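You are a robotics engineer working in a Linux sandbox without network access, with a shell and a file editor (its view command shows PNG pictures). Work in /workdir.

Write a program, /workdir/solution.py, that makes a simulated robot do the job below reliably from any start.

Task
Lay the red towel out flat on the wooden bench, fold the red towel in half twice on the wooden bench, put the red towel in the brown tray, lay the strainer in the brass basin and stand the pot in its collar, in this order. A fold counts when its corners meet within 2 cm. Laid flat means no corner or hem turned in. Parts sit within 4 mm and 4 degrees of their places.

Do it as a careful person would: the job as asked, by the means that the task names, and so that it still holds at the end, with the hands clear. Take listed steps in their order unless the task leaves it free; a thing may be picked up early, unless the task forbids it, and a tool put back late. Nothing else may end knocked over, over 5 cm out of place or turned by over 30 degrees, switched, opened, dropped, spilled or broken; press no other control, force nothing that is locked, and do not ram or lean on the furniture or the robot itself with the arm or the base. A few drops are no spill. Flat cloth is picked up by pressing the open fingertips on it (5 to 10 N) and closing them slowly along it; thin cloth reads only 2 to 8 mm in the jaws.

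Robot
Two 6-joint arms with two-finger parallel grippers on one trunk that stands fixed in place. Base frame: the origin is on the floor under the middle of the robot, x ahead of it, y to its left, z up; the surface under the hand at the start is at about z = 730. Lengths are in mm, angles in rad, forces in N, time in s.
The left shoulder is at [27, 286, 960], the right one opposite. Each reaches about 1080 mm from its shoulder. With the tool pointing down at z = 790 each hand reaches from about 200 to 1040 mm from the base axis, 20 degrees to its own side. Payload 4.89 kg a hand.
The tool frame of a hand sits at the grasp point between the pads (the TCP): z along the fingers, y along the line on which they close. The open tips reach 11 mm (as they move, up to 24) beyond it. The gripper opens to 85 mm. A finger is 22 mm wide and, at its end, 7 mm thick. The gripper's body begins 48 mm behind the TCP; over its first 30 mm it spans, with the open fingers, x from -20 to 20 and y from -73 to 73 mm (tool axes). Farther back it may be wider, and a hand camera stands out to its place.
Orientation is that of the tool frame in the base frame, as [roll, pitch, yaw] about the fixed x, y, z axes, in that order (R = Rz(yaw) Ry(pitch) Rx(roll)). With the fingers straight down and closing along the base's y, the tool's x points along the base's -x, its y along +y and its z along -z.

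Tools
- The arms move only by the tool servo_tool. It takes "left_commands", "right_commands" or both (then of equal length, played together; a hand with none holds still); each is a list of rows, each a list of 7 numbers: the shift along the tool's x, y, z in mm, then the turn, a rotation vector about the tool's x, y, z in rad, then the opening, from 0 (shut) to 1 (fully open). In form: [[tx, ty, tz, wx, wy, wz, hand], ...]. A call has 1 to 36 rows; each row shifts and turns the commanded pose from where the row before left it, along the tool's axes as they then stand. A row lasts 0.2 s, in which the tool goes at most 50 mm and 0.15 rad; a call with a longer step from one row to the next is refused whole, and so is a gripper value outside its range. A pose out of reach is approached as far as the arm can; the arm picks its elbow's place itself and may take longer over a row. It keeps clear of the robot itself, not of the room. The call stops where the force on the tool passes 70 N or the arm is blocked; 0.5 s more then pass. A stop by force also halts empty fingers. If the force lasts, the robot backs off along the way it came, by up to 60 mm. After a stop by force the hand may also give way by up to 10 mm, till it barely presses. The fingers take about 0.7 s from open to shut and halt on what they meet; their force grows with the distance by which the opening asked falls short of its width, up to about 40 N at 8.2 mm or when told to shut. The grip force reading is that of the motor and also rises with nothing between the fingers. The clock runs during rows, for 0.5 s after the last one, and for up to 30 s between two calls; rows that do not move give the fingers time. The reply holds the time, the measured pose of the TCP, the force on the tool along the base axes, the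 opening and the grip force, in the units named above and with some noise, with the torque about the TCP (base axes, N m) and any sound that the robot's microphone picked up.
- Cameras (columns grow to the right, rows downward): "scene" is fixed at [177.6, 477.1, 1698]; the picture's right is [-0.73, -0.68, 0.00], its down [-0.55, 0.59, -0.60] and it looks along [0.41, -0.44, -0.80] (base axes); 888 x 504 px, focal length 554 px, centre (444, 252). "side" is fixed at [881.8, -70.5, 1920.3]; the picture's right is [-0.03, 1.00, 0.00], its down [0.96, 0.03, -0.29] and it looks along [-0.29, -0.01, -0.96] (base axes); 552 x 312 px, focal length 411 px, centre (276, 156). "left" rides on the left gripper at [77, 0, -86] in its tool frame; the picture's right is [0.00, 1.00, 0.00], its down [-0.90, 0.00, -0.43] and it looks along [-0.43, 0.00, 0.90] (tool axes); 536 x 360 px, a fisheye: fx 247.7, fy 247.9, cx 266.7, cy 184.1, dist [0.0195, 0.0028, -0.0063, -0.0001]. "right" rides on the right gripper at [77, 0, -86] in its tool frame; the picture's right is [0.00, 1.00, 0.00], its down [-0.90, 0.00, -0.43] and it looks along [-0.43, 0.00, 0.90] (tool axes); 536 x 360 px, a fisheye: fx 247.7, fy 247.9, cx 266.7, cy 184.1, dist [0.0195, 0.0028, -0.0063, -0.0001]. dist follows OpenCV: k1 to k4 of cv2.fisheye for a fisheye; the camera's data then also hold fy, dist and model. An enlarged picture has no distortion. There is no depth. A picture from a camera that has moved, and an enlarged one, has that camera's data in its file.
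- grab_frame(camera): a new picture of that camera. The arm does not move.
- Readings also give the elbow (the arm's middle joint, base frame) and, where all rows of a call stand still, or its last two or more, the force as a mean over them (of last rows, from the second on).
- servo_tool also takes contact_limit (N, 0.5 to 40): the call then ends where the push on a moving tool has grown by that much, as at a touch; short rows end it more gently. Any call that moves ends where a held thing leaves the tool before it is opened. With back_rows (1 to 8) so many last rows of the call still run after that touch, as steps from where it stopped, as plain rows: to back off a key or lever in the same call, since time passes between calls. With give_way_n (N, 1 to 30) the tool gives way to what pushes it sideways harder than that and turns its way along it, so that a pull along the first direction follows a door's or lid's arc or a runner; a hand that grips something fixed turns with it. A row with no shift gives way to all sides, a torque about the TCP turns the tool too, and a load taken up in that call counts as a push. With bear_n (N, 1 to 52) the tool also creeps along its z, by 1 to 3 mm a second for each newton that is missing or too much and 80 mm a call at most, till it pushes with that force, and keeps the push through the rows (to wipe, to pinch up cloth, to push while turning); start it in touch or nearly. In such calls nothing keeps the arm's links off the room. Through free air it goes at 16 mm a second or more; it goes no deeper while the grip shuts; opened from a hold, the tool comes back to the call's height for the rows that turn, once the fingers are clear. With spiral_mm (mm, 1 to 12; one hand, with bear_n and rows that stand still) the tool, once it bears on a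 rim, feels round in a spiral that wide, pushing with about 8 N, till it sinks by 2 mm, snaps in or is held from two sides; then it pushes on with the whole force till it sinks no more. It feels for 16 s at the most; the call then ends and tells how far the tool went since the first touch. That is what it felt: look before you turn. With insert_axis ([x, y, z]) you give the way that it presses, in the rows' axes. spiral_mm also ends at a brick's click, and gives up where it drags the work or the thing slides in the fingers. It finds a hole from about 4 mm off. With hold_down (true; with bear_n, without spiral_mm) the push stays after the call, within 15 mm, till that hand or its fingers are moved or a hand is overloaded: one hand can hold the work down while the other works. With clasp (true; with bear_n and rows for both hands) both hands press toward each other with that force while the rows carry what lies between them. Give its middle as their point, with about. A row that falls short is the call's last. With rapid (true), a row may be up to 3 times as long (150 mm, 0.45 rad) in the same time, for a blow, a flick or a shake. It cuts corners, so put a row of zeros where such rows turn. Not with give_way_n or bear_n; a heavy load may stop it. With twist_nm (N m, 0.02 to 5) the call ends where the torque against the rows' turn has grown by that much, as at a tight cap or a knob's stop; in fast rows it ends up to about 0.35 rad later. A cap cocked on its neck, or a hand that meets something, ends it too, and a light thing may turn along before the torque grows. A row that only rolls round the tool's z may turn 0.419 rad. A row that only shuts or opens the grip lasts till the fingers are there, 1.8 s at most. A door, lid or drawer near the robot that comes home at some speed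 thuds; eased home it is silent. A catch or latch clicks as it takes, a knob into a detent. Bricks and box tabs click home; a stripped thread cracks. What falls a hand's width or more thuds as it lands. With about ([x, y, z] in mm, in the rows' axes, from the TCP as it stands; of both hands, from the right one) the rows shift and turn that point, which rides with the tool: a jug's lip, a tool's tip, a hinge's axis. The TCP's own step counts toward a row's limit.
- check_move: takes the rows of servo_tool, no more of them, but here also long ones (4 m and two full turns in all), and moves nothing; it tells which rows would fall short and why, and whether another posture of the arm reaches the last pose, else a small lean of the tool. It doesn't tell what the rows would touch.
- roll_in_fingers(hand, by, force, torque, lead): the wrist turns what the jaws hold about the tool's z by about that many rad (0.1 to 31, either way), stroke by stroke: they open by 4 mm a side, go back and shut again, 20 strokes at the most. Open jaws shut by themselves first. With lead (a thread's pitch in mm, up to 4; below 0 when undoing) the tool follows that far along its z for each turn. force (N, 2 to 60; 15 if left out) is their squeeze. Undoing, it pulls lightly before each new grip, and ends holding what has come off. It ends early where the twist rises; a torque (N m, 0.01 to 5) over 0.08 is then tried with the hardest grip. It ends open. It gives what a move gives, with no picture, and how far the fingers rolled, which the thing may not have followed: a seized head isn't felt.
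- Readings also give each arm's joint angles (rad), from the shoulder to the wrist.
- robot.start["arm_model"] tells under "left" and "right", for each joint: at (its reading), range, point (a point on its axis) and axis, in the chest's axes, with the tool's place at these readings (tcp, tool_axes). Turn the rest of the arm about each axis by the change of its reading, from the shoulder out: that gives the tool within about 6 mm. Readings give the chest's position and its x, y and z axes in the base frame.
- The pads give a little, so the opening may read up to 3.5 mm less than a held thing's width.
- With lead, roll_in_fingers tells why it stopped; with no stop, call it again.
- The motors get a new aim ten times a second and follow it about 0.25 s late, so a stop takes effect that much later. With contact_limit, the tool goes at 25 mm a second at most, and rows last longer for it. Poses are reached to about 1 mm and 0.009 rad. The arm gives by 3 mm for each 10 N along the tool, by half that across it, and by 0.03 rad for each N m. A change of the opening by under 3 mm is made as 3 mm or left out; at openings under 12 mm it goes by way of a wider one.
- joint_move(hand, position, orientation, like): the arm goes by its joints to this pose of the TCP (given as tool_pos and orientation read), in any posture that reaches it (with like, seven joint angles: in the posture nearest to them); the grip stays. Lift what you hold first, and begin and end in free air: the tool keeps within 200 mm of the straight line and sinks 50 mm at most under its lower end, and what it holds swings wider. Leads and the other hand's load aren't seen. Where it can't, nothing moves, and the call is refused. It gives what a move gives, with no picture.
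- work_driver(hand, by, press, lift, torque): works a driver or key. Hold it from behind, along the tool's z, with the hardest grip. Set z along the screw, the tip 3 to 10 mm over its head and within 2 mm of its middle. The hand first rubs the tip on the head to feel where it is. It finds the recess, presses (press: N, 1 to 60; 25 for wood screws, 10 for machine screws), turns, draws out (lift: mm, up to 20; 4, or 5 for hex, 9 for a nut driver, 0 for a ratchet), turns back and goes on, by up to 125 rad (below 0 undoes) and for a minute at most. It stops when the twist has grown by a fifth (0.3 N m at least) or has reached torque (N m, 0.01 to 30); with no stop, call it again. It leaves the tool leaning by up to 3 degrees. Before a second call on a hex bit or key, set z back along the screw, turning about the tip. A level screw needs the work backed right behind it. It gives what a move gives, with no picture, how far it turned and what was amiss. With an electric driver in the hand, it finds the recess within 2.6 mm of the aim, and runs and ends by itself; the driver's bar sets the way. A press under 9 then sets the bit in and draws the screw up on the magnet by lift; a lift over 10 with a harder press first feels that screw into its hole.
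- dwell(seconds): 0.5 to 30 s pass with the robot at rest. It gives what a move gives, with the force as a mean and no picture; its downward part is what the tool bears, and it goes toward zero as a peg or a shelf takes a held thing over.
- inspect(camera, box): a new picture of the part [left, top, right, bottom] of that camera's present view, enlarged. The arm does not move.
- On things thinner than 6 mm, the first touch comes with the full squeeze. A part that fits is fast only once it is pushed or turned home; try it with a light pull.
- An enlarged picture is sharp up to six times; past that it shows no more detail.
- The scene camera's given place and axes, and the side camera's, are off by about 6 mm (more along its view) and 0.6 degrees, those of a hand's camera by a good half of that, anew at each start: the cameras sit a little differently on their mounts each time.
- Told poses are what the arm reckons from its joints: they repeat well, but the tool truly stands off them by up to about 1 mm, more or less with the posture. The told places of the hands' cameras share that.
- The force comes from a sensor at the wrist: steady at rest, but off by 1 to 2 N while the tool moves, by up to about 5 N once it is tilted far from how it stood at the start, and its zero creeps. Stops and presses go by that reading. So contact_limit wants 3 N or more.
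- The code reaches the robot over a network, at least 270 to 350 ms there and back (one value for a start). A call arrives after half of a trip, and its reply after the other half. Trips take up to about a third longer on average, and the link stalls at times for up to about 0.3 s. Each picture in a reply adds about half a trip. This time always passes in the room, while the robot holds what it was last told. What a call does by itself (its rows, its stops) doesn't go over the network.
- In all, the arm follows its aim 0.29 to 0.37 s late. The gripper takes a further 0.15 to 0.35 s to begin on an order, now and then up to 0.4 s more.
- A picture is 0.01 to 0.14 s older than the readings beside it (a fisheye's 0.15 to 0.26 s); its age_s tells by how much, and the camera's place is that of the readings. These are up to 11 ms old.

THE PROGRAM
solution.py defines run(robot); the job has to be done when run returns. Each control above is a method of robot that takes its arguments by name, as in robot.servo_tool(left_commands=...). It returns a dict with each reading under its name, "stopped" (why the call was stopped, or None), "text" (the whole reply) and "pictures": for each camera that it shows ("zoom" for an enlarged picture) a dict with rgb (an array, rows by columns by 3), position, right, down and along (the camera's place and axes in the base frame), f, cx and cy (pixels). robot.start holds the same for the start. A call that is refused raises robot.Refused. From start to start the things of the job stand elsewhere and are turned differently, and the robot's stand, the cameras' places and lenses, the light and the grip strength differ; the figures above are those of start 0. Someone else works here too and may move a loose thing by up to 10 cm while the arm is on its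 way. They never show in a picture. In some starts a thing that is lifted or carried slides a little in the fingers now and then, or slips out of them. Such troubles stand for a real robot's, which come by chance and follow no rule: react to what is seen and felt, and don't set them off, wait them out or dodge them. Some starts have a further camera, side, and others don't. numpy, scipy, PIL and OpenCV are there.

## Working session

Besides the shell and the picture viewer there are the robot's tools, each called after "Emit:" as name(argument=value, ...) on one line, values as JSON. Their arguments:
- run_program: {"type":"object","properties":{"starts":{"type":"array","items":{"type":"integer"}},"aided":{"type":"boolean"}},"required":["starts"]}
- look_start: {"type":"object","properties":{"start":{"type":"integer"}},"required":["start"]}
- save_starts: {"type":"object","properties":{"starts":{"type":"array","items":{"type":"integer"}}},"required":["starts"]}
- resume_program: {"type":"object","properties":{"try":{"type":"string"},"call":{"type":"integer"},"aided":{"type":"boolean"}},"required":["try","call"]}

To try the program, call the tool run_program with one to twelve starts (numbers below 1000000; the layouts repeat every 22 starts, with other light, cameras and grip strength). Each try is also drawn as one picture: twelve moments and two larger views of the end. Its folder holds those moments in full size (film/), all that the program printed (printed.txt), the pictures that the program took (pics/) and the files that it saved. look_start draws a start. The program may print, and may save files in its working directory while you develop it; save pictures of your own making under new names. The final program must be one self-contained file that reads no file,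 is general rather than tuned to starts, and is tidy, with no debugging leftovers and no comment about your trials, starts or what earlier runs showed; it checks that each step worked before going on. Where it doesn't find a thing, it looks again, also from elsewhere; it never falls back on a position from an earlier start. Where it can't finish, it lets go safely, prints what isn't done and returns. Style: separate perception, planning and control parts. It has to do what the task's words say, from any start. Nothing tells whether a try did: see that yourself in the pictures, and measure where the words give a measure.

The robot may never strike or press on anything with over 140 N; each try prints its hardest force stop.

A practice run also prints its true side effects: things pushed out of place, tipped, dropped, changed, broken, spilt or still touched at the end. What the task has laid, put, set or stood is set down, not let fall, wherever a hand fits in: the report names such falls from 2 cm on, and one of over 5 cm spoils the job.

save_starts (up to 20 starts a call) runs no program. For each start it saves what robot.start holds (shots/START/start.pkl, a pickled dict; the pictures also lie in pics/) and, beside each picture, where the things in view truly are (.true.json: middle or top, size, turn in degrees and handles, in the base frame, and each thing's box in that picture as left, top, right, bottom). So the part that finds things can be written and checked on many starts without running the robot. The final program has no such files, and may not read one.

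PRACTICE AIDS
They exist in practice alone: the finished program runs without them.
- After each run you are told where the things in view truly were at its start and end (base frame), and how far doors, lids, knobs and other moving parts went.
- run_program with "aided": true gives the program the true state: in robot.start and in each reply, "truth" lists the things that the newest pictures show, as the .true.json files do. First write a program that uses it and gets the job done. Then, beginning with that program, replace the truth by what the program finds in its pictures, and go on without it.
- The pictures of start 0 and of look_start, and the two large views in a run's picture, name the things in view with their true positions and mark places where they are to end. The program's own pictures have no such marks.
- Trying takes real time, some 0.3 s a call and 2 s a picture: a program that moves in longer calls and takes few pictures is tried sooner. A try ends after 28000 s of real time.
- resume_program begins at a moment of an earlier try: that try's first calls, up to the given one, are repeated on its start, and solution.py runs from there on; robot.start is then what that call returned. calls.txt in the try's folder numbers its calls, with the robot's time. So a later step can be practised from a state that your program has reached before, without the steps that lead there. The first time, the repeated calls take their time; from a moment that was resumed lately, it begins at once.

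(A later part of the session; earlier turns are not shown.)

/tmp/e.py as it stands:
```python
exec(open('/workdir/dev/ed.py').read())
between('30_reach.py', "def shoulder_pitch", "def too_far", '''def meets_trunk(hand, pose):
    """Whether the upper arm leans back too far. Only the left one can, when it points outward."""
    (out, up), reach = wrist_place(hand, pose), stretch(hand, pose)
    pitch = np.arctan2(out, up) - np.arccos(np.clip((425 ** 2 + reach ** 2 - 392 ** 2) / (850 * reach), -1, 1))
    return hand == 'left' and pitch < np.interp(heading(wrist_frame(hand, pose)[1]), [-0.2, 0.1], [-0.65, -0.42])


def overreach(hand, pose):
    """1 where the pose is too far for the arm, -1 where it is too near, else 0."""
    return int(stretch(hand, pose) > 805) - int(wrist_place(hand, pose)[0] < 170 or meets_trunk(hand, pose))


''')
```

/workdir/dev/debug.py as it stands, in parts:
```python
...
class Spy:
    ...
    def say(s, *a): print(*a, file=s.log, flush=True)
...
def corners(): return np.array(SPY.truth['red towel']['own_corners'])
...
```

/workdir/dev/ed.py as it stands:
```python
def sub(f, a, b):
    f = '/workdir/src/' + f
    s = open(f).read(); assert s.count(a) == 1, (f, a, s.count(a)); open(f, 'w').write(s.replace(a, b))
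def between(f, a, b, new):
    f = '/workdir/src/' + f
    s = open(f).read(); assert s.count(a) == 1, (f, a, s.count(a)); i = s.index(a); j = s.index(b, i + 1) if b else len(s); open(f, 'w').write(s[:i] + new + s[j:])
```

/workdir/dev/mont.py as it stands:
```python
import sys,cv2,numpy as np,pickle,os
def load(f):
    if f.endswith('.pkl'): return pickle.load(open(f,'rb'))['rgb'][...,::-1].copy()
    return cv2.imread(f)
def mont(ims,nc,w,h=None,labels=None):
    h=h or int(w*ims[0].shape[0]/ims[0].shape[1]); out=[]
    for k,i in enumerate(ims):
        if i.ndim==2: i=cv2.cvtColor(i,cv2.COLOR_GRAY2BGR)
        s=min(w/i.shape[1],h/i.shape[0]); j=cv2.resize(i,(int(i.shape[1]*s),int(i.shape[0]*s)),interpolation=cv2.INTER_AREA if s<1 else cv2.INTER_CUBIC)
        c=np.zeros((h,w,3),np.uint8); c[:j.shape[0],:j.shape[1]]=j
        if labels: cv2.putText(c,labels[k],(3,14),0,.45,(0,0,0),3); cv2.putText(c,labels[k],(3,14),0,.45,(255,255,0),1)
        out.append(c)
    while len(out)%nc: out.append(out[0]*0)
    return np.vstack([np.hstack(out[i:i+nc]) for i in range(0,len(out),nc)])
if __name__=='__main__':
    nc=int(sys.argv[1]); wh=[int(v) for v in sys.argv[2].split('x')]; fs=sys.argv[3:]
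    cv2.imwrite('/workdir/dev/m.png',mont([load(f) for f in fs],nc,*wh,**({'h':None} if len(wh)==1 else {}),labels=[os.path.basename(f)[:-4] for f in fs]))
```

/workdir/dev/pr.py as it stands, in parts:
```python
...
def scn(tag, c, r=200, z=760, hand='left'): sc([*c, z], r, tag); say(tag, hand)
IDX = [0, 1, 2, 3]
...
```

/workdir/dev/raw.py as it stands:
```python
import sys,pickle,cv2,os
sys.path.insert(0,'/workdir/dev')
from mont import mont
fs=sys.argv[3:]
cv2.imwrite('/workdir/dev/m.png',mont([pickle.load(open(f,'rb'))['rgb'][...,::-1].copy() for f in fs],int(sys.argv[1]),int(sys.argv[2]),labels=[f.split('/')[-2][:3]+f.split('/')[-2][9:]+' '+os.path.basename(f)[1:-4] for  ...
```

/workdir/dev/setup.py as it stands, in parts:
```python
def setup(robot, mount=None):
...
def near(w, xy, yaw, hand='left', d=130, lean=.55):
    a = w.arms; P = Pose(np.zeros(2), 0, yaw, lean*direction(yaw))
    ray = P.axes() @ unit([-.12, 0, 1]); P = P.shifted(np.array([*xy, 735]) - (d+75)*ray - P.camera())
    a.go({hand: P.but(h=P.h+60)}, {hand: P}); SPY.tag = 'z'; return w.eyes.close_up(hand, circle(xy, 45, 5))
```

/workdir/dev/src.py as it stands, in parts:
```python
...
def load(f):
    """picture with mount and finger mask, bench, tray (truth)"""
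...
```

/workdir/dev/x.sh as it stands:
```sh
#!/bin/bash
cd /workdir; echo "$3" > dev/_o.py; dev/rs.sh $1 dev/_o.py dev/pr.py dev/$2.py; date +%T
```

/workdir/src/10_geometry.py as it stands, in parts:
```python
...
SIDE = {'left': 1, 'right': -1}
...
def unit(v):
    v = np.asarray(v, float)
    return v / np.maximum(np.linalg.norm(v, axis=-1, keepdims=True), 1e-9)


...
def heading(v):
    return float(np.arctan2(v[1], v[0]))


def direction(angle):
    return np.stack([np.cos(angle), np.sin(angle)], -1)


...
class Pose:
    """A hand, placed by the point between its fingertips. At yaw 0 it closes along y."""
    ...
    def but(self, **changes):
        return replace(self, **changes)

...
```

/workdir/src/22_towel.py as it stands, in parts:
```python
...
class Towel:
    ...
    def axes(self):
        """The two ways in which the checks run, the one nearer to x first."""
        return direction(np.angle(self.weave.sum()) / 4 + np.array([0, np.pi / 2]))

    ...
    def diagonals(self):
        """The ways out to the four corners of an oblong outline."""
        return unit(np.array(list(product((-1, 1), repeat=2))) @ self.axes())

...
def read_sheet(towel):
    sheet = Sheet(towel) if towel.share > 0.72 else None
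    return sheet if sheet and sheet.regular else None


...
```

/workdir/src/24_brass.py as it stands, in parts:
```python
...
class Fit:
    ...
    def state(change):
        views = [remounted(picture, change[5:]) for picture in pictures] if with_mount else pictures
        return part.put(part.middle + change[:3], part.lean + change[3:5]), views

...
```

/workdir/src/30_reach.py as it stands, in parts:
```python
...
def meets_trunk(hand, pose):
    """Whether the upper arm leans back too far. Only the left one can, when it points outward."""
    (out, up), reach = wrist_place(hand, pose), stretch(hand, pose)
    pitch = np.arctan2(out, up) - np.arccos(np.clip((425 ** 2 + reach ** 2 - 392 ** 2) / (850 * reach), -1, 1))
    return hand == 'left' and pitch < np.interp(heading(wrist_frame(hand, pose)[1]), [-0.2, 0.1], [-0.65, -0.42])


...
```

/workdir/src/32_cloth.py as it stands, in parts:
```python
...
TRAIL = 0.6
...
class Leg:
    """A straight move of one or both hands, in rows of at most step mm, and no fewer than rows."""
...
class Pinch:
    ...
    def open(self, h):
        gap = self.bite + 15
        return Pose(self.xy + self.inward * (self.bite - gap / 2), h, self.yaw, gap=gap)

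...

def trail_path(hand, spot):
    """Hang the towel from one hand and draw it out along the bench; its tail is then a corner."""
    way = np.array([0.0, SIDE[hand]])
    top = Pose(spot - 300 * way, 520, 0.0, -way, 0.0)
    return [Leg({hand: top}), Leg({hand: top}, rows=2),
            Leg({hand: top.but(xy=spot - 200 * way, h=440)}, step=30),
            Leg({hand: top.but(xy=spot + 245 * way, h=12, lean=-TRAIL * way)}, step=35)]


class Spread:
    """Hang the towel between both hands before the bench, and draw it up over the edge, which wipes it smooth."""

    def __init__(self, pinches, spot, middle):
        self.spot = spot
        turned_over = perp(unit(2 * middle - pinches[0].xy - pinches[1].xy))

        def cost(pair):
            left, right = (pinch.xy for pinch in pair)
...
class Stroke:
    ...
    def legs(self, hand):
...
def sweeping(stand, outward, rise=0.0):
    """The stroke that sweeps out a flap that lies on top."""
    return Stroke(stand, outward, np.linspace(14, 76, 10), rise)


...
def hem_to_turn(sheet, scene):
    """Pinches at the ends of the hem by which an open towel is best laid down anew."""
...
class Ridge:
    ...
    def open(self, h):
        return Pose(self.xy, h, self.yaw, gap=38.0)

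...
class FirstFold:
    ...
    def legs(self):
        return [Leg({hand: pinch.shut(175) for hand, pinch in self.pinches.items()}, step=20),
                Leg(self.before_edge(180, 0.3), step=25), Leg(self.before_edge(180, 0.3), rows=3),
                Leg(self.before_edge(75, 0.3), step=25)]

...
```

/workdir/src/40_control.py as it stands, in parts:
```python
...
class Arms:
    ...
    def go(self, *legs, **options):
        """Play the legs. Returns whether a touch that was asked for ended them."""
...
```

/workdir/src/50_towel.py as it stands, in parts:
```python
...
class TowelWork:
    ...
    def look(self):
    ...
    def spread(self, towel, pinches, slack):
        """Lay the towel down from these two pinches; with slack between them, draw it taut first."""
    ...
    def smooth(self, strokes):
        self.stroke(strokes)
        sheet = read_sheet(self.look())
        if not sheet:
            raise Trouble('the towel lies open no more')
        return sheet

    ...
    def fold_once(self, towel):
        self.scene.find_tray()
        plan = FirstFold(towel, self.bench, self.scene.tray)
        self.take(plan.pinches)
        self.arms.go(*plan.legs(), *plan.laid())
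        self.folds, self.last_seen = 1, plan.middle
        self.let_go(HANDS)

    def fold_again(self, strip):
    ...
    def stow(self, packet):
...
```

View /workdir/dev/m.png

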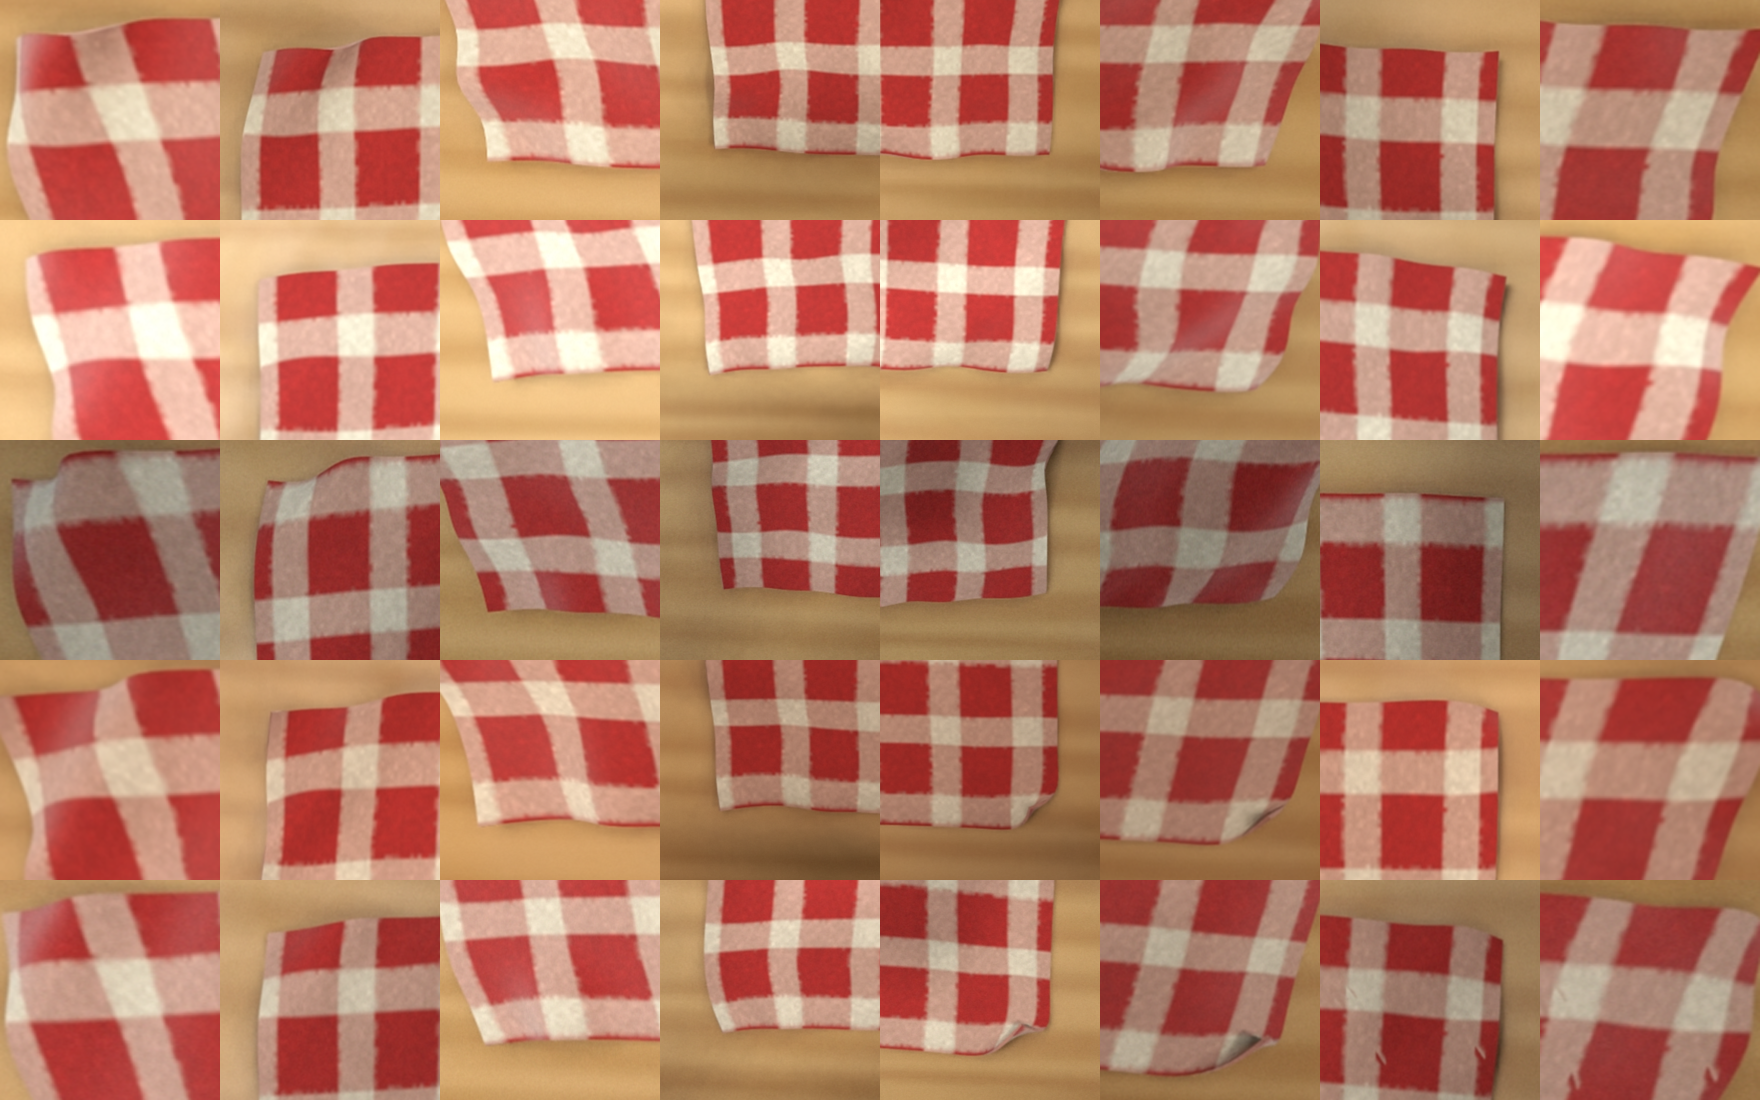

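View /workdir/runs/119_start221/film.png

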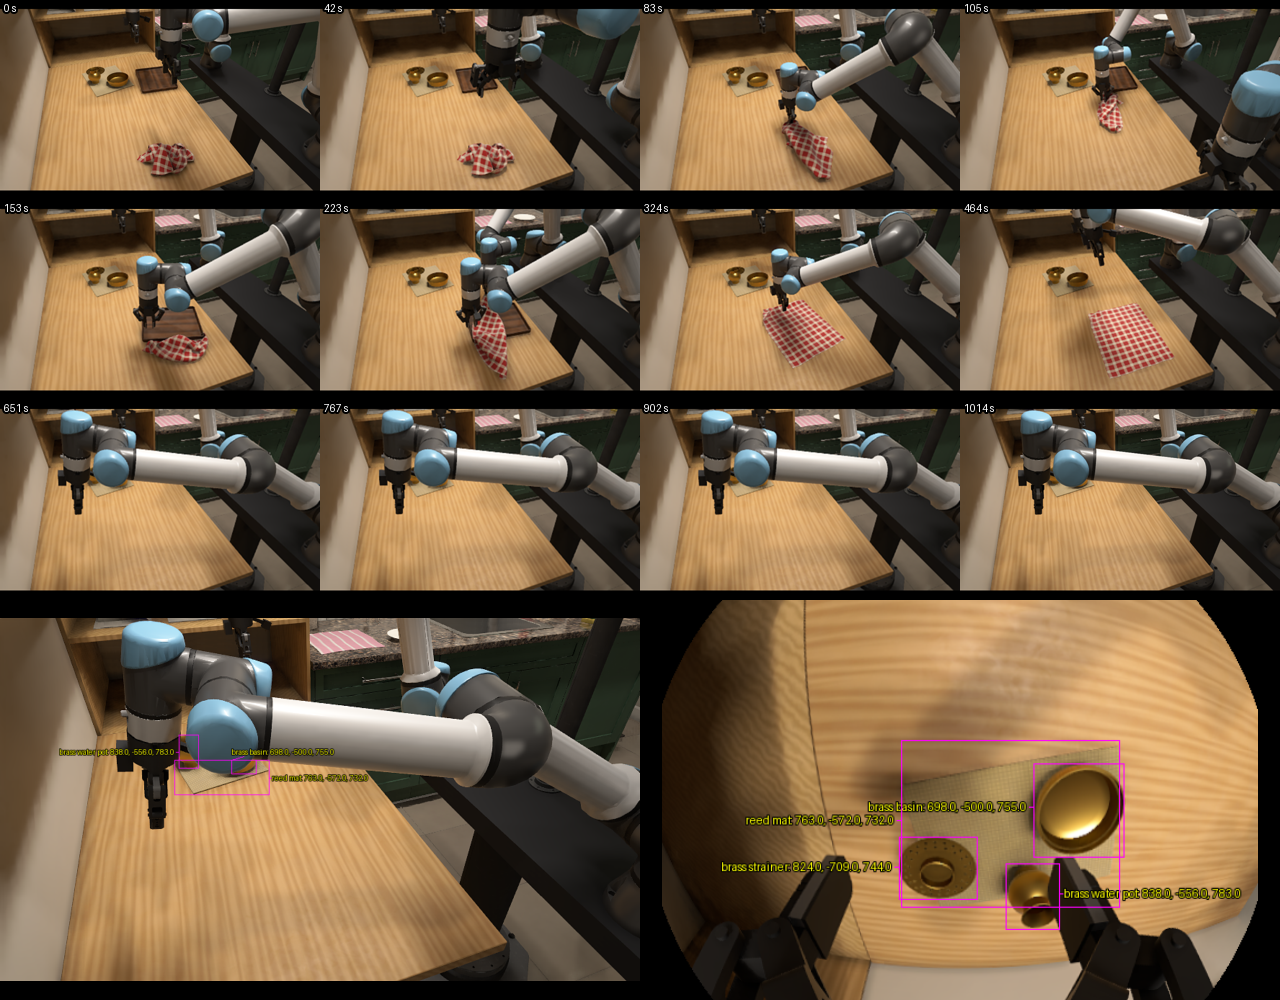

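```bash
cd /workdir && python3 - <<'EOF'
import glob,pickle
for d in ('221',):
    for f in sorted(glob.glob(f'runs/119_start{d}/p*.pkl'))[:13]:
        p=pickle.load(open(f,'rb')); T=p['truth']; print(f[-16:],p['state']['time'],T.get('brown tray',{}).get('centre'),T.get('brown tray',{}).get('yaw'))
EOF
cat dev/moved.py; python3 dev/moved.py runs/119_* | cut -c1-200 | head -40; python3 dev/raw.py 3 500 runs/119_start221/p009* runs/119_start221/p010* runs/119_start221/p011*; grep -A12 -m1 "== recover" <(tac runs/119_start234/log.txt) | cut -c1-220; grep -A3 "== fold_again" runs/119_start225/log.txt | cut -c1-300
```

```text
1_find_bench.pkl 2.3 [455.0, -458.0, 741.0] -96.0
2_find_parts.pkl 4.8 [455.0, -458.0, 741.0] -96.0
03_find_tray.pkl 7.9 [455.0, -458.0, 741.0] -96.0
04_find_tray.pkl 14.3 [455.0, -458.0, 741.0] -96.0
05_find_tray.pkl 23.4 [455.0, -458.0, 741.0] -96.0
06_find_tray.pkl 30.0 [455.0, -458.0, 741.0] -96.0
07_calibrate.pkl 34.9 [455.0, -458.0, 741.0] -96.0
08_calibrate.pkl 42.1 [455.0, -458.0, 741.0] -96.0
09_calibrate.pkl 46.8 [455.0, -458.0, 741.0] -96.0
1/p010_trail.pkl 73.9 [455.0, -458.0, 741.0] -96.0
p011_recover.pkl 94.5 [455.0, -458.0, 741.0] -96.0
p012_recover.pkl 120.7 [490.0, 7.0, 743.0] -49.0
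p013_recover.pkl 140.0 [522.0, -13.0, 742.0] -16.0
import sys,glob,pickle,numpy as np
for d in sys.argv[1:]:
    last={}
    for f in sorted(glob.glob(d+'/p*.pkl')):
        T=pickle.load(open(f,'rb'))['truth']
        for n in ('brass basin','brass strainer','brass water pot','brown tray','reed mat'):
            if n in T:
                c=np.array(T[n]['centre'])
                if n in last and np.linalg.norm(c-last[n])>2.5: print(f[5:],n,last[n],c,T[n].get('tilt'))
                last[n]=c
119_start220/p015_spread.pkl brass basin [ 680. -301.  755.] [ 727. -324.  755.] 0
119_start220/p069_set_into.pkl brass strainer [ 707. -528.  744.] [ 707. -528.  802.] 0
119_start220/p070_set_into.pkl brass strainer [ 707. -528.  802.] [ 727. -324.  790.] 1
119_start220/p071_check_seat.pkl brass strainer [ 727. -324.  790.] [ 726. -323.  776.] 0
119_start220/p079_set_into.pkl brass water pot [ 829. -357.  783.] [ 828. -357.  862.] 0
119_start220/p080_set_into.pkl brass water pot [ 828. -357.  862.] [ 726. -322.  840.] 0
119_start220/p081_check_seat.pkl brass water pot [ 726. -322.  840.] [ 727. -322.  818.] 0
119_start221/p012_recover.pkl brown tray [ 455. -458.  741.] [490.   7. 743.] 1
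119_start221/p013_recover.pkl brown tray [490.   7. 743.] [522. -13. 742.] 0
119_start221/p014_recover.pkl brown tray [522. -13. 742.] [523. -16. 742.] 0
119_start221/p015_recover.pkl brown tray [523. -16. 742.] [520. -23. 742.] 0
119_start221/p016_trail.pkl brown tray [520. -23. 742.] [528. -22. 741.] 0
119_start221/p017_recover.pkl brown tray [528. -22. 741.] [492. -22. 741.] 0
119_start221/p018_spread.pkl brown tray [492. -22. 741.] [ 409. -205. 1055.] 15
119_start222/p058_set_into.pkl brass strainer [ 655. -636.  744.] [ 654. -636.  800.] 1
119_start222/p059_set_into.pkl brass strainer [ 654. -636.  800.] [ 656. -464.  791.] 1
119_start222/p060_check_seat.pkl brass strainer [ 656. -464.  791.] [ 657. -464.  776.] 0
119_start222/p068_set_into.pkl brass water pot [ 812. -636.  783.] [ 812. -636.  862.] 1
119_start222/p069_find_parts.pkl brass water pot [ 812. -636.  862.] [ 692. -417.  807.] 123
119_start225/p011_spread.pkl brass basin [ 585. -349.  755.] [ 598. -358.  755.] 0
119_start227/p081_set_into.pkl brass strainer [ 601. -719.  744.] [ 601. -719.  803.] 0
119_start227/p082_set_into.pkl brass strainer [ 601. -719.  803.] [ 591. -546.  789.] 0
119_start227/p083_check_seat.pkl brass strainer [ 591. -546.  789.] [ 591. -547.  776.] 0
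119_start227/p091_set_into.pkl brass water pot [ 723. -694.  783.] [ 722. -694.  862.] 0
119_start227/p092_set_into.pkl brass water pot [ 722. -694.  862.] [ 590. -546.  839.] 0
119_start227/p093_check_seat.pkl brass water pot [ 590. -546.  839.] [ 590. -545.  818.] 0
119_start236/p043_fold_again.pkl brown tray [ 419. -445.  741.] [ 418. -439.  741.] 0
119_start236/p062_set_into.pkl brass strainer [ 639. -529.  744.] [ 639. -529.  804.] 0
119_start236/p063_set_into.pkl brass strainer [ 639. -529.  804.] [ 645. -373.  790.] 0
119_start236/p064_check_seat.pkl brass strainer [ 645. -373.  790.] [ 645. -374.  776.] 0
119_start236/p072_set_into.pkl brass water pot [ 827. -474.  782.] [ 818. -474.  864.] 1
119_start236/p073_set_into.pkl brass water pot [ 818. -474.  864.] [ 644. -373.  840.] 1
119_start236/p074_check_seat.pkl brass water pot [ 644. -373.  840.] [ 645. -373.  818.] 0
119_start240/p039_set_into.pkl brass strainer [ 617. -677.  744.] [ 617. -678.  802.] 0
119_start240/p040_set_into.pkl brass strainer [ 617. -678.  802.] [ 591. -486.  790.] 0
119_start240/p041_check_seat.pkl brass strainer [ 591. -486.  790.] [ 591. -485.  776.] 0
119_start240/p049_set_into.pkl brass water pot [ 779. -635.  782.] [ 768. -635.  863.] 3
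119_start240/p050_set_into.pkl brass water pot [ 768. -635.  863.] [ 590. -485.  840.] 3
119_start240/p051_check_seat.pkl brass water pot [ 590. -485.  840.] [ 591. -484.  818.] 0
== recover
pic 91 curls [[467, 296, 732], [442, -117, 737], [733, -132, 738], [755, 267, 742]] 0.99 747.0
pic 90 curls [[467, 296, 732], [442, -117, 737], [733, -132, 738], [755, 267, 742]] 0.99 747.0
  [736] t=483.8 l [665.4, 257.5, 324.6] F[0.1, -0.2, 0.0] g84.0 r [493.8, -729.1, 290.8] F[0.3, 0.0, 0.0] g84.8 
== curls
-- read_sheet (np.float64(1.01), [])
pic 89 recover [[467, 296, 732], [442, -117, 737], [733, -132, 738], [755, 267, 742]] 0.99 747.0
  [732] t=480.1 l [645.6, 40.3, 405.5] F[0.5, -0.1, -0.2] g84.0 r [494.1, -729.0, 290.7] F[0.2, 0.3, -0.2] g84.8 
== recover
pic 88 curls [[467, 296, 732], [442, -117, 737], [733, -132, 738], [755, 267, 742]] 0.99 747.0
pic 87 curls [[467, 296, 732], [442, -117, 737], [733, -132, 738], [755, 267, 742]] 0.99 747.0
  [726] t=472.7 l [666.3, 257.6, 325.3] F[0.4, 0.0, -0.2] g84.0 r [494.8, -729.6, 290.6] F[-0.1, -0.2, 0.3] g84.8 
== curls
== fold_again
  [851] t=453.0 l [520.2, 542.3, 261.0] F[0.5, 0.3, -0.4] g84.8 r [296.6, -323.2, 189.2] F[-0.7, 0.8, -0.3] g46.5 right hand out of reach, approached as far as the arm can: row 9 (row 9: the arm would meet the robot's body; short by 5.0 mm and 0.017 rad)
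   joints [-0.541, -0.01, 0.0, 1.979, 1.972, 1.578, -0.543] [-0.794, -0.506, 0.0, 2.543, 1.412, 1.133, -0.969]
!! fold_again a pose was out of reach
```

View /workdir/dev/m.png

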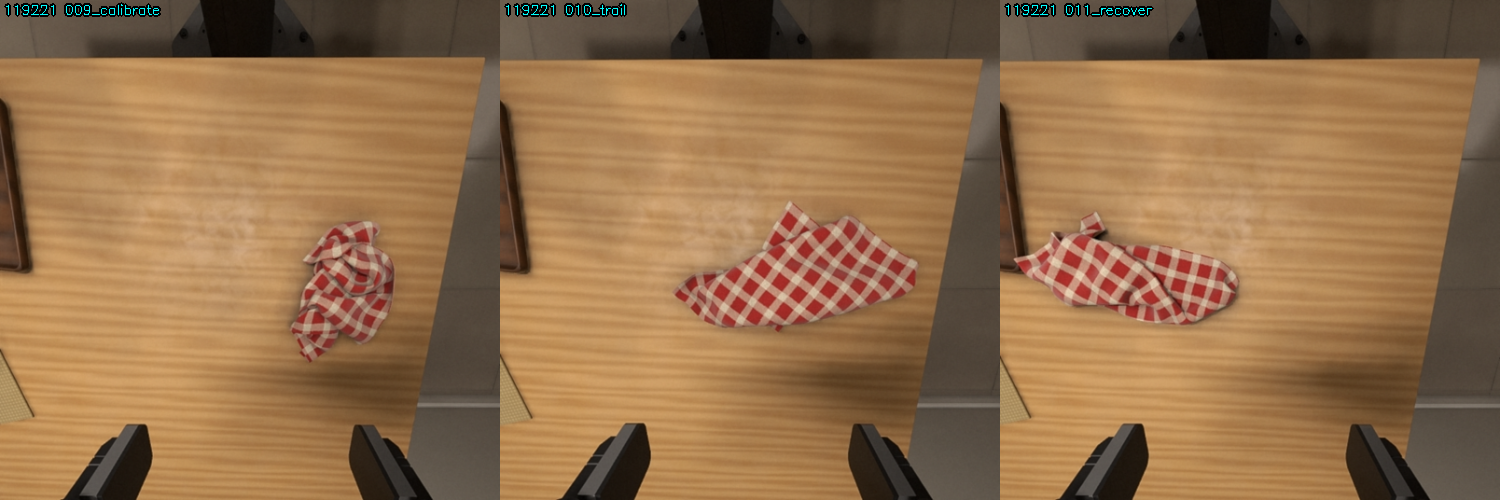

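```bash
cd /workdir && grep -l dwell dev/e*.py; grep -h dwell dev/e*.py | cut -c1-200; cat dev/t_mesh.py | head -30; for e in 62 63 64 65 72; do echo "--- e$e"; cat dev/e$e.py | cut -c1-220; done
```

```text
dev/e11.py
dev/e27.py
    robot.servo_tool(right_commands=[[0]*7]*2); a.gap['right'] = 0; a.note(robot.dwell(seconds=.5))
    robot.servo_tool(right_commands=[[0]*7]*2); a.gap['right'] = 0; a.note(robot.dwell(seconds=.5))
        if hold: robot.dwell(seconds=hold)
import sys; sys.path.insert(0,'/workdir/dev')
from show import *
H=[[],[]]
for f in sorted(glob.glob('runs/048_*/p*_s[pt]r*.pkl')+glob.glob('runs/037_*/p*_s[pt]r*.pkl')):
    try:
        p,T,bench=load(f); t=find_towel(p,bench); s=t and read_sheet(t)
    except Exception as e: continue
    if not s: continue
    c=s.cloth; d=np.roll(c,-12,0)-np.roll(c,12,0)
    for k in (0,1):
        m=abs(d[:,k])<1.2; v=c[m,k]; H[k].append(np.minimum(v,s.SIZE[k]-v))
pickle.dump(H,open('/tmp/H.pkl','wb'))
for k in (0,1):
    v=np.concatenate(H[k]); h=np.histogram(v,np.arange(-6,130,2))[0]
    print(k,' '.join(f'{a+1}:{b}' for a,b in zip(range(-6,130,2),h)))
--- e62
def run(robot):
    global IDX; IDX = ORDER
    w = setup(robot, MOUNT); w.last_seen = corners()[:, :2].mean(0) + [75, -100]; t = w.look(); say('start')
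    a = w.arms; H = 'right'; C = t.corners(); inward = facing(perp(unit(C[1, 0] - C[0, 0])), np.array([0, 1.])); mid = C[0, 0] + S * unit(C[1, 0] - C[0, 0])
    near_ = t.outline[abs((t.outline - mid) @ perp(inward)) < 12]; off = ((near_ - mid) @ inward).min(); sp = mid + inward * off
    BOX = (167, 105, 367, 255); pin = Pinch(sp, inward, BITE).turned(0); w.take({H: pin}); zoom('took', H, BOX); yaw = pin.yaw
    def J(y, h, g=0., L=.9): return {H: Pose(sp + inward * (y + g / 2 * np.cos(L)), h + g / 2 * np.sin(L), yaw, L * inward, g)}
    a.go(Leg(J(BITE, 16), step=10)); zoom('lean', H, BOX)
    a.go(Leg(J(BITE, 16, 30), rows=5), Leg(J(BITE, 16, 30), rows=2)); zoom('open', H, BOX)
    a.go(Leg(J(BITE + PULL, 9, 30), rows=4)); zoom('pull', H, BOX)
    a.go(Leg(J(BITE + PULL, 9), rows=6), Leg(J(BITE + PULL, 9), rows=2)); zoom('shut', H, BOX)
    tr = w.scene.tray; ax, up = tr.axes()
    def P(y, h, lean=.9): return {H: Pose(tr.xy + y * up + (S - 75) * ax, h, tr.yaw, lean * up, 0.0)}
    a.go(Leg(P(200, 44), step=15)); say('rim', H)
    a.go(Leg(P(80, 42), step=15), Leg(P(-10, 42, .5), step=15), Leg(P(-100 + BITE, 40, .3), step=15), Leg(P(-116 + BITE, 15, .25), step=10)); say('in', H)
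    w.let_go([H]); a.go(w.parked); scn('end', tr.xy, 160, hand=H)
--- e63
def run(robot):
    global IDX; IDX = ORDER
    w = setup(robot, MOUNT); w.last_seen = corners()[:, :2].mean(0) + [75, -100]; t = w.look(); say('start')
    a = w.arms; H = 'right'; a.go(w.parked)
    for (x, y), (dx, dy), h, gap in VARS:
        p = Pose(corners()[IDX[1], :2] + [x, y], 60, 0., gap=gap)
        a.go({H: p}, Leg({H: p.but(h=20)}), Leg({H: p.but(h=h)}, step=6)); f = a.force(H); real = a.pose; a.pose = lambda hand: a.aim[hand]
        q = p.but(xy=p.xy + [dx, dy], h=h); a.go(Leg({H: q}, step=4), {H: q}, {H: q.but(h=80)}); a.pose = real
        scn(f'{x},{y}_{dx},{dy}_{h}', p.xy, 130, hand=H); print('   F', f[2])
--- e64
def run(robot):
    global IDX; IDX = ORDER
    w = setup(robot, MOUNT); w.last_seen = corners()[:, :2].mean(0) + [75, -100]; t = w.look(); say('start')
    a = w.arms; H = 'right'; C = t.corners(); inward = facing(perp(unit(C[1, 0] - C[0, 0])), np.array([0, 1.])); sp = C[0, 0] + S * unit(C[1, 0] - C[0, 0])
    tail = C[0, 1] + S * unit(C[1, 1] - C[0, 1]) - BACK * inward
    pin = Pinch(sp, inward, BITE).turned(0); w.take({H: pin}); say('took', H); tr = w.scene.tray; ax, up = tr.axes()
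    R = pin.shut(14).but(lean=.7 * inward); L = Pose(tail, HL, pin.yaw, -.7 * inward, 0.); span = dist(R.xy, L.xy); print('span', span)
    a.go({H: R, 'left': L.backed(120)}, Leg({'left': L.but(h=30)}, 30), Leg({'left': L}, 6)); zoom('both'); print(a.force('left')); a.pose = lambda hand: a.aim[hand]
    def P(y, h, lean=.7, hl=HL, slack=0): return {H: Pose(tr.place([S - 75, y]), h, tr.yaw, lean * up, 0.0), 'left': Pose(tr.place([S - 75, y + span - slack]), hl, tr.yaw, -.7 * up, 0.)}
    a.go(Leg(P(215, 42, slack=5), 15), Leg(P(100, 42, slack=5), 15)); zoom('rim')
    a.go(Leg(P(60, 36, slack=5), 15), Leg(P(55, HF, .25, slack=10), 8)); zoom('down'); print(a.force(H))
    a.go({'left': a.pose('left').but(h=60)}, {'left': w.parked['left']}); say('off', H)
    a.go(Leg({H: P(-105 + BITE, HF, .2)[H]}, 12)); scn('in', tr.xy, 200, hand=H); print(a.force(H))
    w.let_go([H]); a.go(w.parked); scn('end', tr.xy, 160, hand=H)
--- e65
def run(robot):
    global IDX; IDX = ORDER
    w = setup(robot, MOUNT); w.last_seen = corners()[:, :2].mean(0) + [75, -100]; t = w.look(); say('start')
    a = w.arms; H = 'right'; C = t.corners(); along = unit(C[1, 0] - C[0, 0]); inward = facing(perp(along), np.array([0, 1.])); sp = C[0, 0] + S * along
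    Ridge.open = lambda self, h: Pose(self.xy, h, self.yaw, gap=GAP); w.misses = MISS
    BOX = (167, 105, 367, 255); pin = Ridge(sp + BITE * inward, yaw_for(inward) + TURN); w.take({H: pin}); zoom('took', H, BOX)
    tr = w.scene.tray; ax, up = tr.axes()
    def P(y, h, lean=LEAN): return {H: Pose(tr.place([S - 75, y]), h, tr.yaw + TURN, lean * up, 0.0)}
    a.go(Leg({H: pin.shut(20)}, step=10), Leg(P(220, 44), step=15)); zoom('rim', H, BOX)
    a.go(Leg(P(80, 44), step=15)); scn('over', tr.place([0, 100]), 160, hand=H)
    a.go(Leg(P(-10, 42), step=15), Leg(P(-100 + BITE, 40), step=15), Leg(P(-116 + BITE, 15, 0), step=10)); scn('in', tr.xy, 160, hand=H)
    w.let_go([H]); a.go(w.parked); scn('end', tr.xy, 160, hand=H)
--- e72
def show(t):
    s = read_sheet(t); K = corners(); c = K[:, :2] - K[:, :2].mean(0); idx = [np.argmax(c @ v) for v in ([-1, -1], [1, -1], [1, 1], [-1, 1])]
    print(round(SPY.state['time']), round(t.share, 2), s and [(int(f.depth), int(np.degrees(heading(f.outward)))) for f in s.flaps], (K[idx, 2] - 730).astype(int), SPY.truth['red towel']['lies_open'], t.middle.round(), t
    return s
def run(robot):
    w = setup(robot, MOUNT); a = w.arms; t = w.look(); s = show(t)
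    cg = w.check_grip
    def check(*h): print('  gaps', [a.opening(k) for k in h], corners()[:, 2] - 730, end=' '); cg(*h)
    w.check_grip = check
    for b in BITES:
        try: w.spread(t, [replace(p, bite=b) for p in hem_to_turn(s, w.scene)], slack=False) if s else w.unfold(t)
        except Trouble as e: print(str(e)[:80]); w.recover()
        t = w.look(); s = show(t)
        if not s: break
```

```bash
cd /workdir && cat dev/e27.py | cut -c1-240; grep -l "hold" runs/0[3-5]*/printed.txt 2>/dev/null | head; for d in $(grep -l "if hold: robot.dwell" runs/*/solution.py 2>/dev/null); do echo $d; cat $(dirname $d)/printed.txt | head -30; done; ls runs/119_start240 | head -5; ls runs/119_start240 | tail -8; for e in 43 44 45 46 47 48; do echo "--- e$e"; cat dev/e$e.py | cut -c1-200 | head -14; done
```

```text
def run(robot):
    w = setup(robot, MOUNT); a = w.arms; t = w.look(); s = read_sheet(t); C = s.corners().reshape(4, 2)
    ideal = [min(C, key=lambda c: dist(c, k[:2])) for k in corners()]
    inw = [unit(np.sign(s.axes @ (t.middle - c)) @ s.axes) for c in ideal]
    def st(tag, ks):
        sc([*t.middle, 735], 260, 'x'); K = corners(); print(tag, *[f"{k}: in {(K[k,:2]-ideal[k])@inw[k]:.0f} side {(K[k,:2]-ideal[k])@perp(inw[k]):.0f} z {K[k,2]-730:.0f} |" for k in ks], SPY.truth['red towel']['top_z'])
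    def pinch(who, bite, gap, hold=0):
        P = {h: Pinch(ideal[k], inw[k], bite).turned(easy_yaw(h, ideal[k])) for h, k in who.items()}
        above = {h: p.open(60) for h, p in P.items()}; a.go({**w.parked, **above}); down = a.press(above, 8)
        end = {h: Pose(p.xy + p.inward * (bite - gap / 2), down[h].h, p.yaw, gap=gap) for h, p in P.items()}
        a.go(down, Leg(end, rows=8)); st(f' in jaws {[a.opening(h) for h in who]}', who.values())
        if hold: robot.dwell(seconds=hold)
        a.go(alter(end, h=8), Leg(alter(end, h=8, gap=24.), rows=2), alter(end, h=70, gap=24.)); st(f'pinch {bite} {gap} {hold}', who.values())
    who = {'left': 2, 'right': 3}
    st('start', range(4))
    pinch(who, 32, 0); pinch(who, 32, 0, 15); pinch(who, 45, 0)
    w.smooth([sweeping(Flap(ideal[k], -inw[k], 45)) for k in (2, 3)]); st('sweep', (2, 3))
    w.smooth([easing(ideal[1], -inw[1])]); st('ease', (1,))
    w.smooth([Stroke(ideal[1] + 54 * inw[1], -inw[1], np.r_[14:51:6, 50, 50, 44:9:-6, 10])]); st('ease10', (1,))
    w.look()
runs/041_start129/solution.py
start 0: in 9 side -3 z 3 | 1: in 12 side -10 z 20 | 2: in 10 side 2 z 1 | 3: in 6 side -3 z 6 | 750.0
 in jaws [0.0, 2.5] 2: in 29 side -1 z 1 | 3: in 30 side -4 z 9 | 751.0
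pinch 32 0 0 2: in 9 side 2 z 1 | 3: in 15 side -3 z 8 | 751.0
 in jaws [2.1, 2.5] 2: in 31 side 1 z 1 | 3: in 31 side -3 z 9 | 751.0
pinch 32 0 15 2: in 8 side 4 z 1 | 3: in 13 side -5 z 8 | 751.0
 in jaws [2.1, 2.5] 2: in 43 side 2 z 6 | 3: in 43 side -6 z 8 | 750.0
pinch 45 0 0 2: in 9 side 4 z 1 | 3: in 17 side -6 z 8 | 751.0
sweep 2: in -1 side 5 z 1 | 3: in 2 side -8 z 7 | 750.0
ease 1: in 31 side -9 z 26 | 756.0
ease10 1: in 6 side -5 z 16 | 746.0
calls.txt
film
film.png
log.txt
p001_find_bench.pkl
p048_find_parts.pkl
p049_set_into.pkl
p050_set_into.pkl
p051_check_seat.pkl
p052_check_seat.pkl
pics
printed.txt
solution.py
--- e43
def zoom(tag): pic('right', [167, 110, 367, 250], tag); print(tag, corners()[1, :2], *spread_(), SPY.truth['red towel']['top_z'], SPY.state['right_finger_gap'])
def spread_(): K = corners(); return [(K[:, i] - (K[1, i] if i < 2 else 730)).astype(int).tolist() for i in range(3)] + [round(max(dist(a[:n], b[:n]) for a, b in combinations(K, 2))) for n in (2, 3)]
def run(robot):
    w = setup(robot, MOUNT); a = w.arms; t = w.look(); C = t.corners(); out = unit(C[0, 0] - C[1, 1]); print(C[0, 0].round(), corners()[:, :2].mean(0))
    P = {'right': Pose(C[0, 0] - IN * out, 80, yaw_for(perp(out), 0.9), gap=G)}
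    a.go({**w.parked, **P}); down = a.press(P, PR); zoom('down'); shut = alter(down, gap=SHUT)
    a.go(Leg(down), Leg(shut, rows=10), Leg(shut, rows=2), Leg(alter(shut, h=5))); zoom('shut')
    pulled = alter(shut, h=5, xy=P['right'].xy + 25 * out); a.go(Leg(pulled, step=6)); zoom('pulled')
    a.go(Leg(alter(pulled, gap=40), rows=4), alter(pulled, gap=40, h=50)); zoom('open')
    c = corners()[:, :2].mean(0); near(w, c, 0.9, 'right', lean=.9); w.look()
--- e44
def zoom(tag): pic('right', [147, 110, 387, 280], tag); print(tag, corners()[1, :2], *spread_(), SPY.truth['red towel']['top_z'], SPY.state['right_wrist_force'][2])
def spread_(): K = corners(); return [(K[:, i] - (K[1, i] if i < 2 else 730)).astype(int).tolist() for i in range(3)] + [round(max(dist(a[:n], b[:n]) for a, b in combinations(K, 2))) for n in (2, 3)]
def run(robot):
    w = setup(robot, MOUNT); a = w.arms; t = w.look(); c = t.corners()[0, 0]; A = t.axes(); a.go(w.parked)
    for k, aside, depths in PUSH:
        way, side = A[k], A[1 - k]; yaw = yaw_for(way, 0.8)
        at = lambda d, h: {'right': Pose(c + aside * side + (d - 7) * way, h, yaw, gap=0.0)}
        a.go(at(-10, 60), at(-10, 12), Leg(at(-10, -0.5), step=6))
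        for d in depths: a.go(Leg(at(d, -0.5), step=5)); zoom('p%d_%d' % (k, d))
        a.go(Leg(at(d - 12, 2), step=6), at(d - 14, 60)); zoom('back')
    c = corners()[:, :2].mean(0); near(w, c, 0.9, 'right', lean=.9); w.look()
--- e45
def spread_(): K = corners(); return [(K[:, i] - (K[2, i] if i < 2 else 730)).astype(int).tolist() for i in range(3)] + [round(max(dist(a[:n], b[:n]) for a, b in combinations(K, 2))) for n in (2, 3)]
def zoom(tag, box=(167, 110, 367, 250)): pic('right', box, tag); print(tag, corners()[2, :2], *spread_(), SPY.truth['red towel']['top_z'], SPY.state['right_finger_gap'])
class Carry:
    def __init__(self, corners, goals):
        self.pinches, self.ends, self.strokes = {}, {}, []
        way = self.way = unit((goals - corners).sum(0))
        for k, hand in enumerate(HANDS):
            hem = unit(corners[1 - k] - corners[k]); goal = goals[k] + 9 * hem; bite = BITE[k]
            pinch = self.pinches[hand] = Pinch(corners[k] + 9 * hem, way, bite).turned(-0.5 * SIDE[hand])
            self.ends[hand] = Pose(goal - pinch.bite * way, 15, pinch.yaw, -TRAIL * way, 0.0)
            self.strokes.append(sweeping(goal + 4 * hem - max(72, bite + 12) * way, way, 0.05))
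    def poses(self, share):
        poses = {}
        for hand, pinch in self.pinches.items():
--- e46
def rel(): K = corners(); return (K - [0, 0, 730]).astype(int).tolist()
class Fold1(Fold):
    def legs(self):
        drop, low = (SHORT - GAPS[0]) / 2, 10
        hem = -drop / 2 - 15
        return [Leg(self.both(0, drop + 40), step=20), Leg(self.both(hem - 125, drop + 30), step=25),
                Leg(self.both(hem - 90, drop + 3, 0.1), step=12), Leg(self.both(hem, drop - 30, 0.4), step=18),
                Leg(self.both(hem + drop - 20, low + 8, TRAIL), step=16), Leg(self.both(hem + drop, low, TRAIL), step=10)]
def run(robot):
    w = setup(robot, MOUNT); a = w.arms; t = w.look(); print('flat', rel())
    plan = Fold1(middle_line(t, 0), ('right', 'left'), 1); plan.way = WAY * plan.way
    w.take(plan.pinches); print([a.opening(h) for h in HANDS]); L = plan.legs(); a.go(L[0]); sc([*t.middle, 800], 260); a.go(*L[1:]); w.let_go(HANDS)
    t = w.look(); print('f1', rel(), SPY.truth['red towel']['top_z']); sc([*t.middle, 740], 260)
--- e47
class Carry:
    def __init__(self, start, goal, hem, hem2):
        way = self.way = unit(goal - start)
        self.pinch = Pinch(start, facing(perp(hem), way), BITE).turned(0.0)
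        back = facing(perp(hem2), way)
        self.end = Pose(goal - (BITE - OVER) * back, 15, yaw_for(back, self.pinch.yaw), -TRAIL * back, 0.0)
    def pose(self, share):
        start, end = self.pinch.shut(0), self.end
        pose = start.toward(end, 0.3 - 0.3 * np.cos(np.pi * share) + 0.4 * share)
        return pose.but(h=pose.h + 0.42 * dist(start.xy, end.xy) * np.sin(np.pi * share), lean=end.lean * max(0, 2 * share - 1))
    def legs(self, count=14): return [Leg({'left': self.pose((k + 1) / count)}) for k in range(count)]
def run(robot):
    w = setup(robot, MOUNT); a = w.arms; t = w.look(); C = t.corners(); E = C[0] + S * (C[1] - C[0]); H = unit(C[1] - C[0]); plan = Carry(*E, *H)
    w.take({'left': plan.pinch}); scn('took', E[0], 120); L = plan.legs(); a.go(*L[:7]); scn('mid', t.middle, 160, 800); a.go(*L[7:]); c = t.middle + [0, 100]; zoom('end'); w.let_go(['left']); 
--- e48
def run(robot):
    w = setup(robot, MOUNT); a = w.arms; t = w.look(); ends = middle_line(t, 1); along = unit(ends[1] - ends[0]); way = facing(perp(along), np.array([0, -1.]))
    c = ends[0] + S * along + OFF * way; H = 'right'; pin = Ridge(c, yaw_for(way, 0), GAP)
    P = lambda ahead, h, lean=0: {H: Pose(c + ahead * way, h, pin.yaw, -lean * way, 0.0)}
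    w.take({H: pin}); scn('took', c, 120, hand=H); drop = (412 - GAP) / 2; hem = -drop / 2 - 15
    a.go(Leg(P(0, drop + 40), step=20)); scn('hang', c, 150, 850, H)
    a.go(Leg(P(hem - 125, drop + 30), step=25), Leg(P(hem - 90, drop + 3, .3), step=12), Leg(P(hem, drop - 30, .6), step=18), Leg(P(hem + drop - 20, 22, .6), step=16), Leg(P(hem + drop, 14, .6), step=
    w.let_go([H]); a.go(w.parked); scn('laid', c, 140, hand=H); near(w, corners()[2, :2], -.6, 'left', lean=.9)
```

```bash
cd /workdir && cat > /tmp/e.py <<'EOF'
exec(open('/workdir/dev/ed.py').read())
sub('30_reach.py', '''"""Whether the upper arm leans back too far. Only the left one can, when it points outward."""''', '''"""Whether the upper arm leans back too far; it has less room when the arm points to the left."""''')
sub('30_reach.py', "return hand == 'left' and pitch <", "return pitch <")
between('32_cloth.py', "def trail_path", "class Spread", '''def trail_path(hand, spot):
    """Hang the towel from one hand, away from the tray, and draw it out along the bench; its tail is then a corner."""
    start, end = (spot + [[80, -225], [-70, 245]])[::SIDE[hand]]
    way = unit(end - start)
    top = Pose(start, 520, 0.0, (0.0, -SIDE[hand]), 0.0)
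    return [Leg({hand: top}), Leg({hand: top}, rows=2), Leg({hand: top.but(xy=start + 80 * way, h=440)}, step=30),
            Leg({hand: top.but(xy=end, h=12, lean=-TRAIL * way)}, step=35)]


''')
EOF
python3 /tmp/e.py
cat > dev/e74.py <<'EOF'
def flat(tag, s):
    K = corners(); t = s.towel; A = t.axes(); o = t.outline @ A.T; lo, hi = np.percentile(o, [8, 92], axis=0); out = []
    for sg in ([-1, -1], [1, -1], [1, 1], [-1, 1]):
        c = np.where(np.array(sg) > 0, hi, lo) @ A; k = K[np.argmin(np.linalg.norm(K[:, :2] - c, axis=1))]; out.append('z%d in%d' % (k[2] - 730, (c - k[:2]) @ unit(sg @ A)))
    print(tag, round(SPY.state['time']), ' | '.join(out), SPY.truth['red towel']['top_z'], int(s.worst))
def run(robot):
    global IDX
    w = setup(robot, MOUNT); a = w.arms; s = read_sheet(w.look()); flat('start', s)
    for _ in range(NS):
        w.spread(s.towel, hem_to_turn(s, w.scene), slack=False); s = read_sheet(w.look()); flat('spread', s)
    t = s.towel; s = w.smooth([sweeping(c - 55 * o, o) for c, o in zip(t.corners(), t.diagonals())]); flat('iron', s)
    if HEMS:
        t = s.towel; S = []
        for c, o in list(zip(t.corners(), t.diagonals())):
            for u in direction(heading(o) + np.array([-1, 1]) * np.pi / 4): S.append(sweeping(c - 12 * o - 55 * u, u))
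        s = w.smooth(S); flat('hems', s)
    K = corners(); c = K[:, :2] - K[:, :2].mean(0); IDX = [np.argmax(c @ v) for v in ([-1, -1], [1, -1], [1, 1], [-1, 1])]
    w.fold_once(s.towel); t = w.look(); say('strip'); scn('strip', corners()[IDX[0], :2], 100)
    w.fold_again(t); t = w.look(); say('packet'); c, o = t.corners()[1], t.diagonals()[1]; near(w, c, -0.8, 'left', lean=.9)
    def on_packet(st, up): a.go(w.parked, *[Leg({h: p.but(h=p.h + up) for h, p in l.goals.items()}, l.step, l.rows) for l in st.legs('left')])
    on_packet(sweeping(c - 60 * o, o), 2); t = w.look(); say('ironed'); near(w, c, -0.8, 'left', lean=.9)
    w.stow(t); t = w.look(); say('stowed'); scn('end', corners()[IDX[0], :2], 100)
EOF
dev/x.sh 084_start163 e74 "NS=2; HEMS=1"
```

```text
16:22:25
```

Emit:
resume_program(try="084_start163", call=85, aided=true)

```text
start 163: the program ran to its end; ended at 532 s after 70 calls; force stops 0; side effects: none; picture: runs/120_start163/film.png
truly, at the start (base frame, mm): red towel middle [589.0, 153.0, 752.0], its own corners [[663.0, 59.0, 731.0], [564.0, 172.0, 733.0], [507.0, 108.0, 731.0], [686.0, 178.0, 731.0]], 20% lying open; wooden bench top [728.0, -270.0, 730.0], turned 90.0 degrees; towel tray top [451.0, -518.0, 735.0], turned -92.0 degrees; brass basin middle [705.0, -394.0, 755.0], turned -30.0 degrees; brass strainer middle [690.0, -613.0, 744.0], turned -91.0 degrees; brass water pot middle [826.0, -633.0, 783.0], turned -2.0 degrees; reed mat middle [728.0, -535.0, 732.0], turned -90.0 degrees; brown tray middle [451.0, -518.0, 741.0], turned -92.0 degrees
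truly, at the end (base frame, mm): red towel middle [455.0, -291.0, 738.0], its own corners [[386.0, -197.0, 733.0], [388.0, -190.0, 740.0], [389.0, -186.0, 741.0], [384.0, -199.0, 731.0]], 23% lying open; wooden bench top [728.0, -270.0, 730.0], turned 90.0 degrees; towel tray top [451.0, -517.0, 735.0], turned -92.0 degrees; brass basin middle [705.0, -394.0, 755.0], turned -30.0 degrees; brass strainer middle [690.0, -613.0, 744.0], turned -91.0 degrees; brass water pot middle [826.0, -633.0, 783.0], turned -2.0 degrees; brown tray middle [451.0, -517.0, 741.0], turned -92.0 degrees; reed mat middle [728.0, -535.0, 732.0], turned -90.0 degrees
start 265 z1 in7 | z1 in1 | z3 in4 | z7 in2 744.0 0
spread 297 z10 in4 | z18 in28 | z3 in-3 | z1 in2 748.0 15
spread 327 z1 in7 | z1 in1 | z12 in13 | z1 in0 742.0 0
iron 359 z1 in3 | z1 in-1 | z9 in3 | z1 in0 739.0 0
hems 416 z1 in5 | z1 in0 | z10 in1 | z1 in0 740.0 0
strip [ 328. -407.] [-19, -20, 0, 2] [-406, -410, 0, 2] [23, 22, 1, 5] 413 413 760.0 85.3
strip [ 328. -407.] [-19, -20, 0, 2] [-406, -410, 0, 2] [23, 22, 1, 5] 413 413 760.0 85.3
packet [356.  13.] [7, 10, 0, 2] [6, 10, 0, 1] [15, 15, 1, 4] 14 20 749.0 85.3
ironed [344.  27.] [4, 6, 0, 1] [8, 13, 0, 1] [11, 11, 1, 3] 14 17 749.0 84.0
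EXC Trouble('the cloth was not caught')
```

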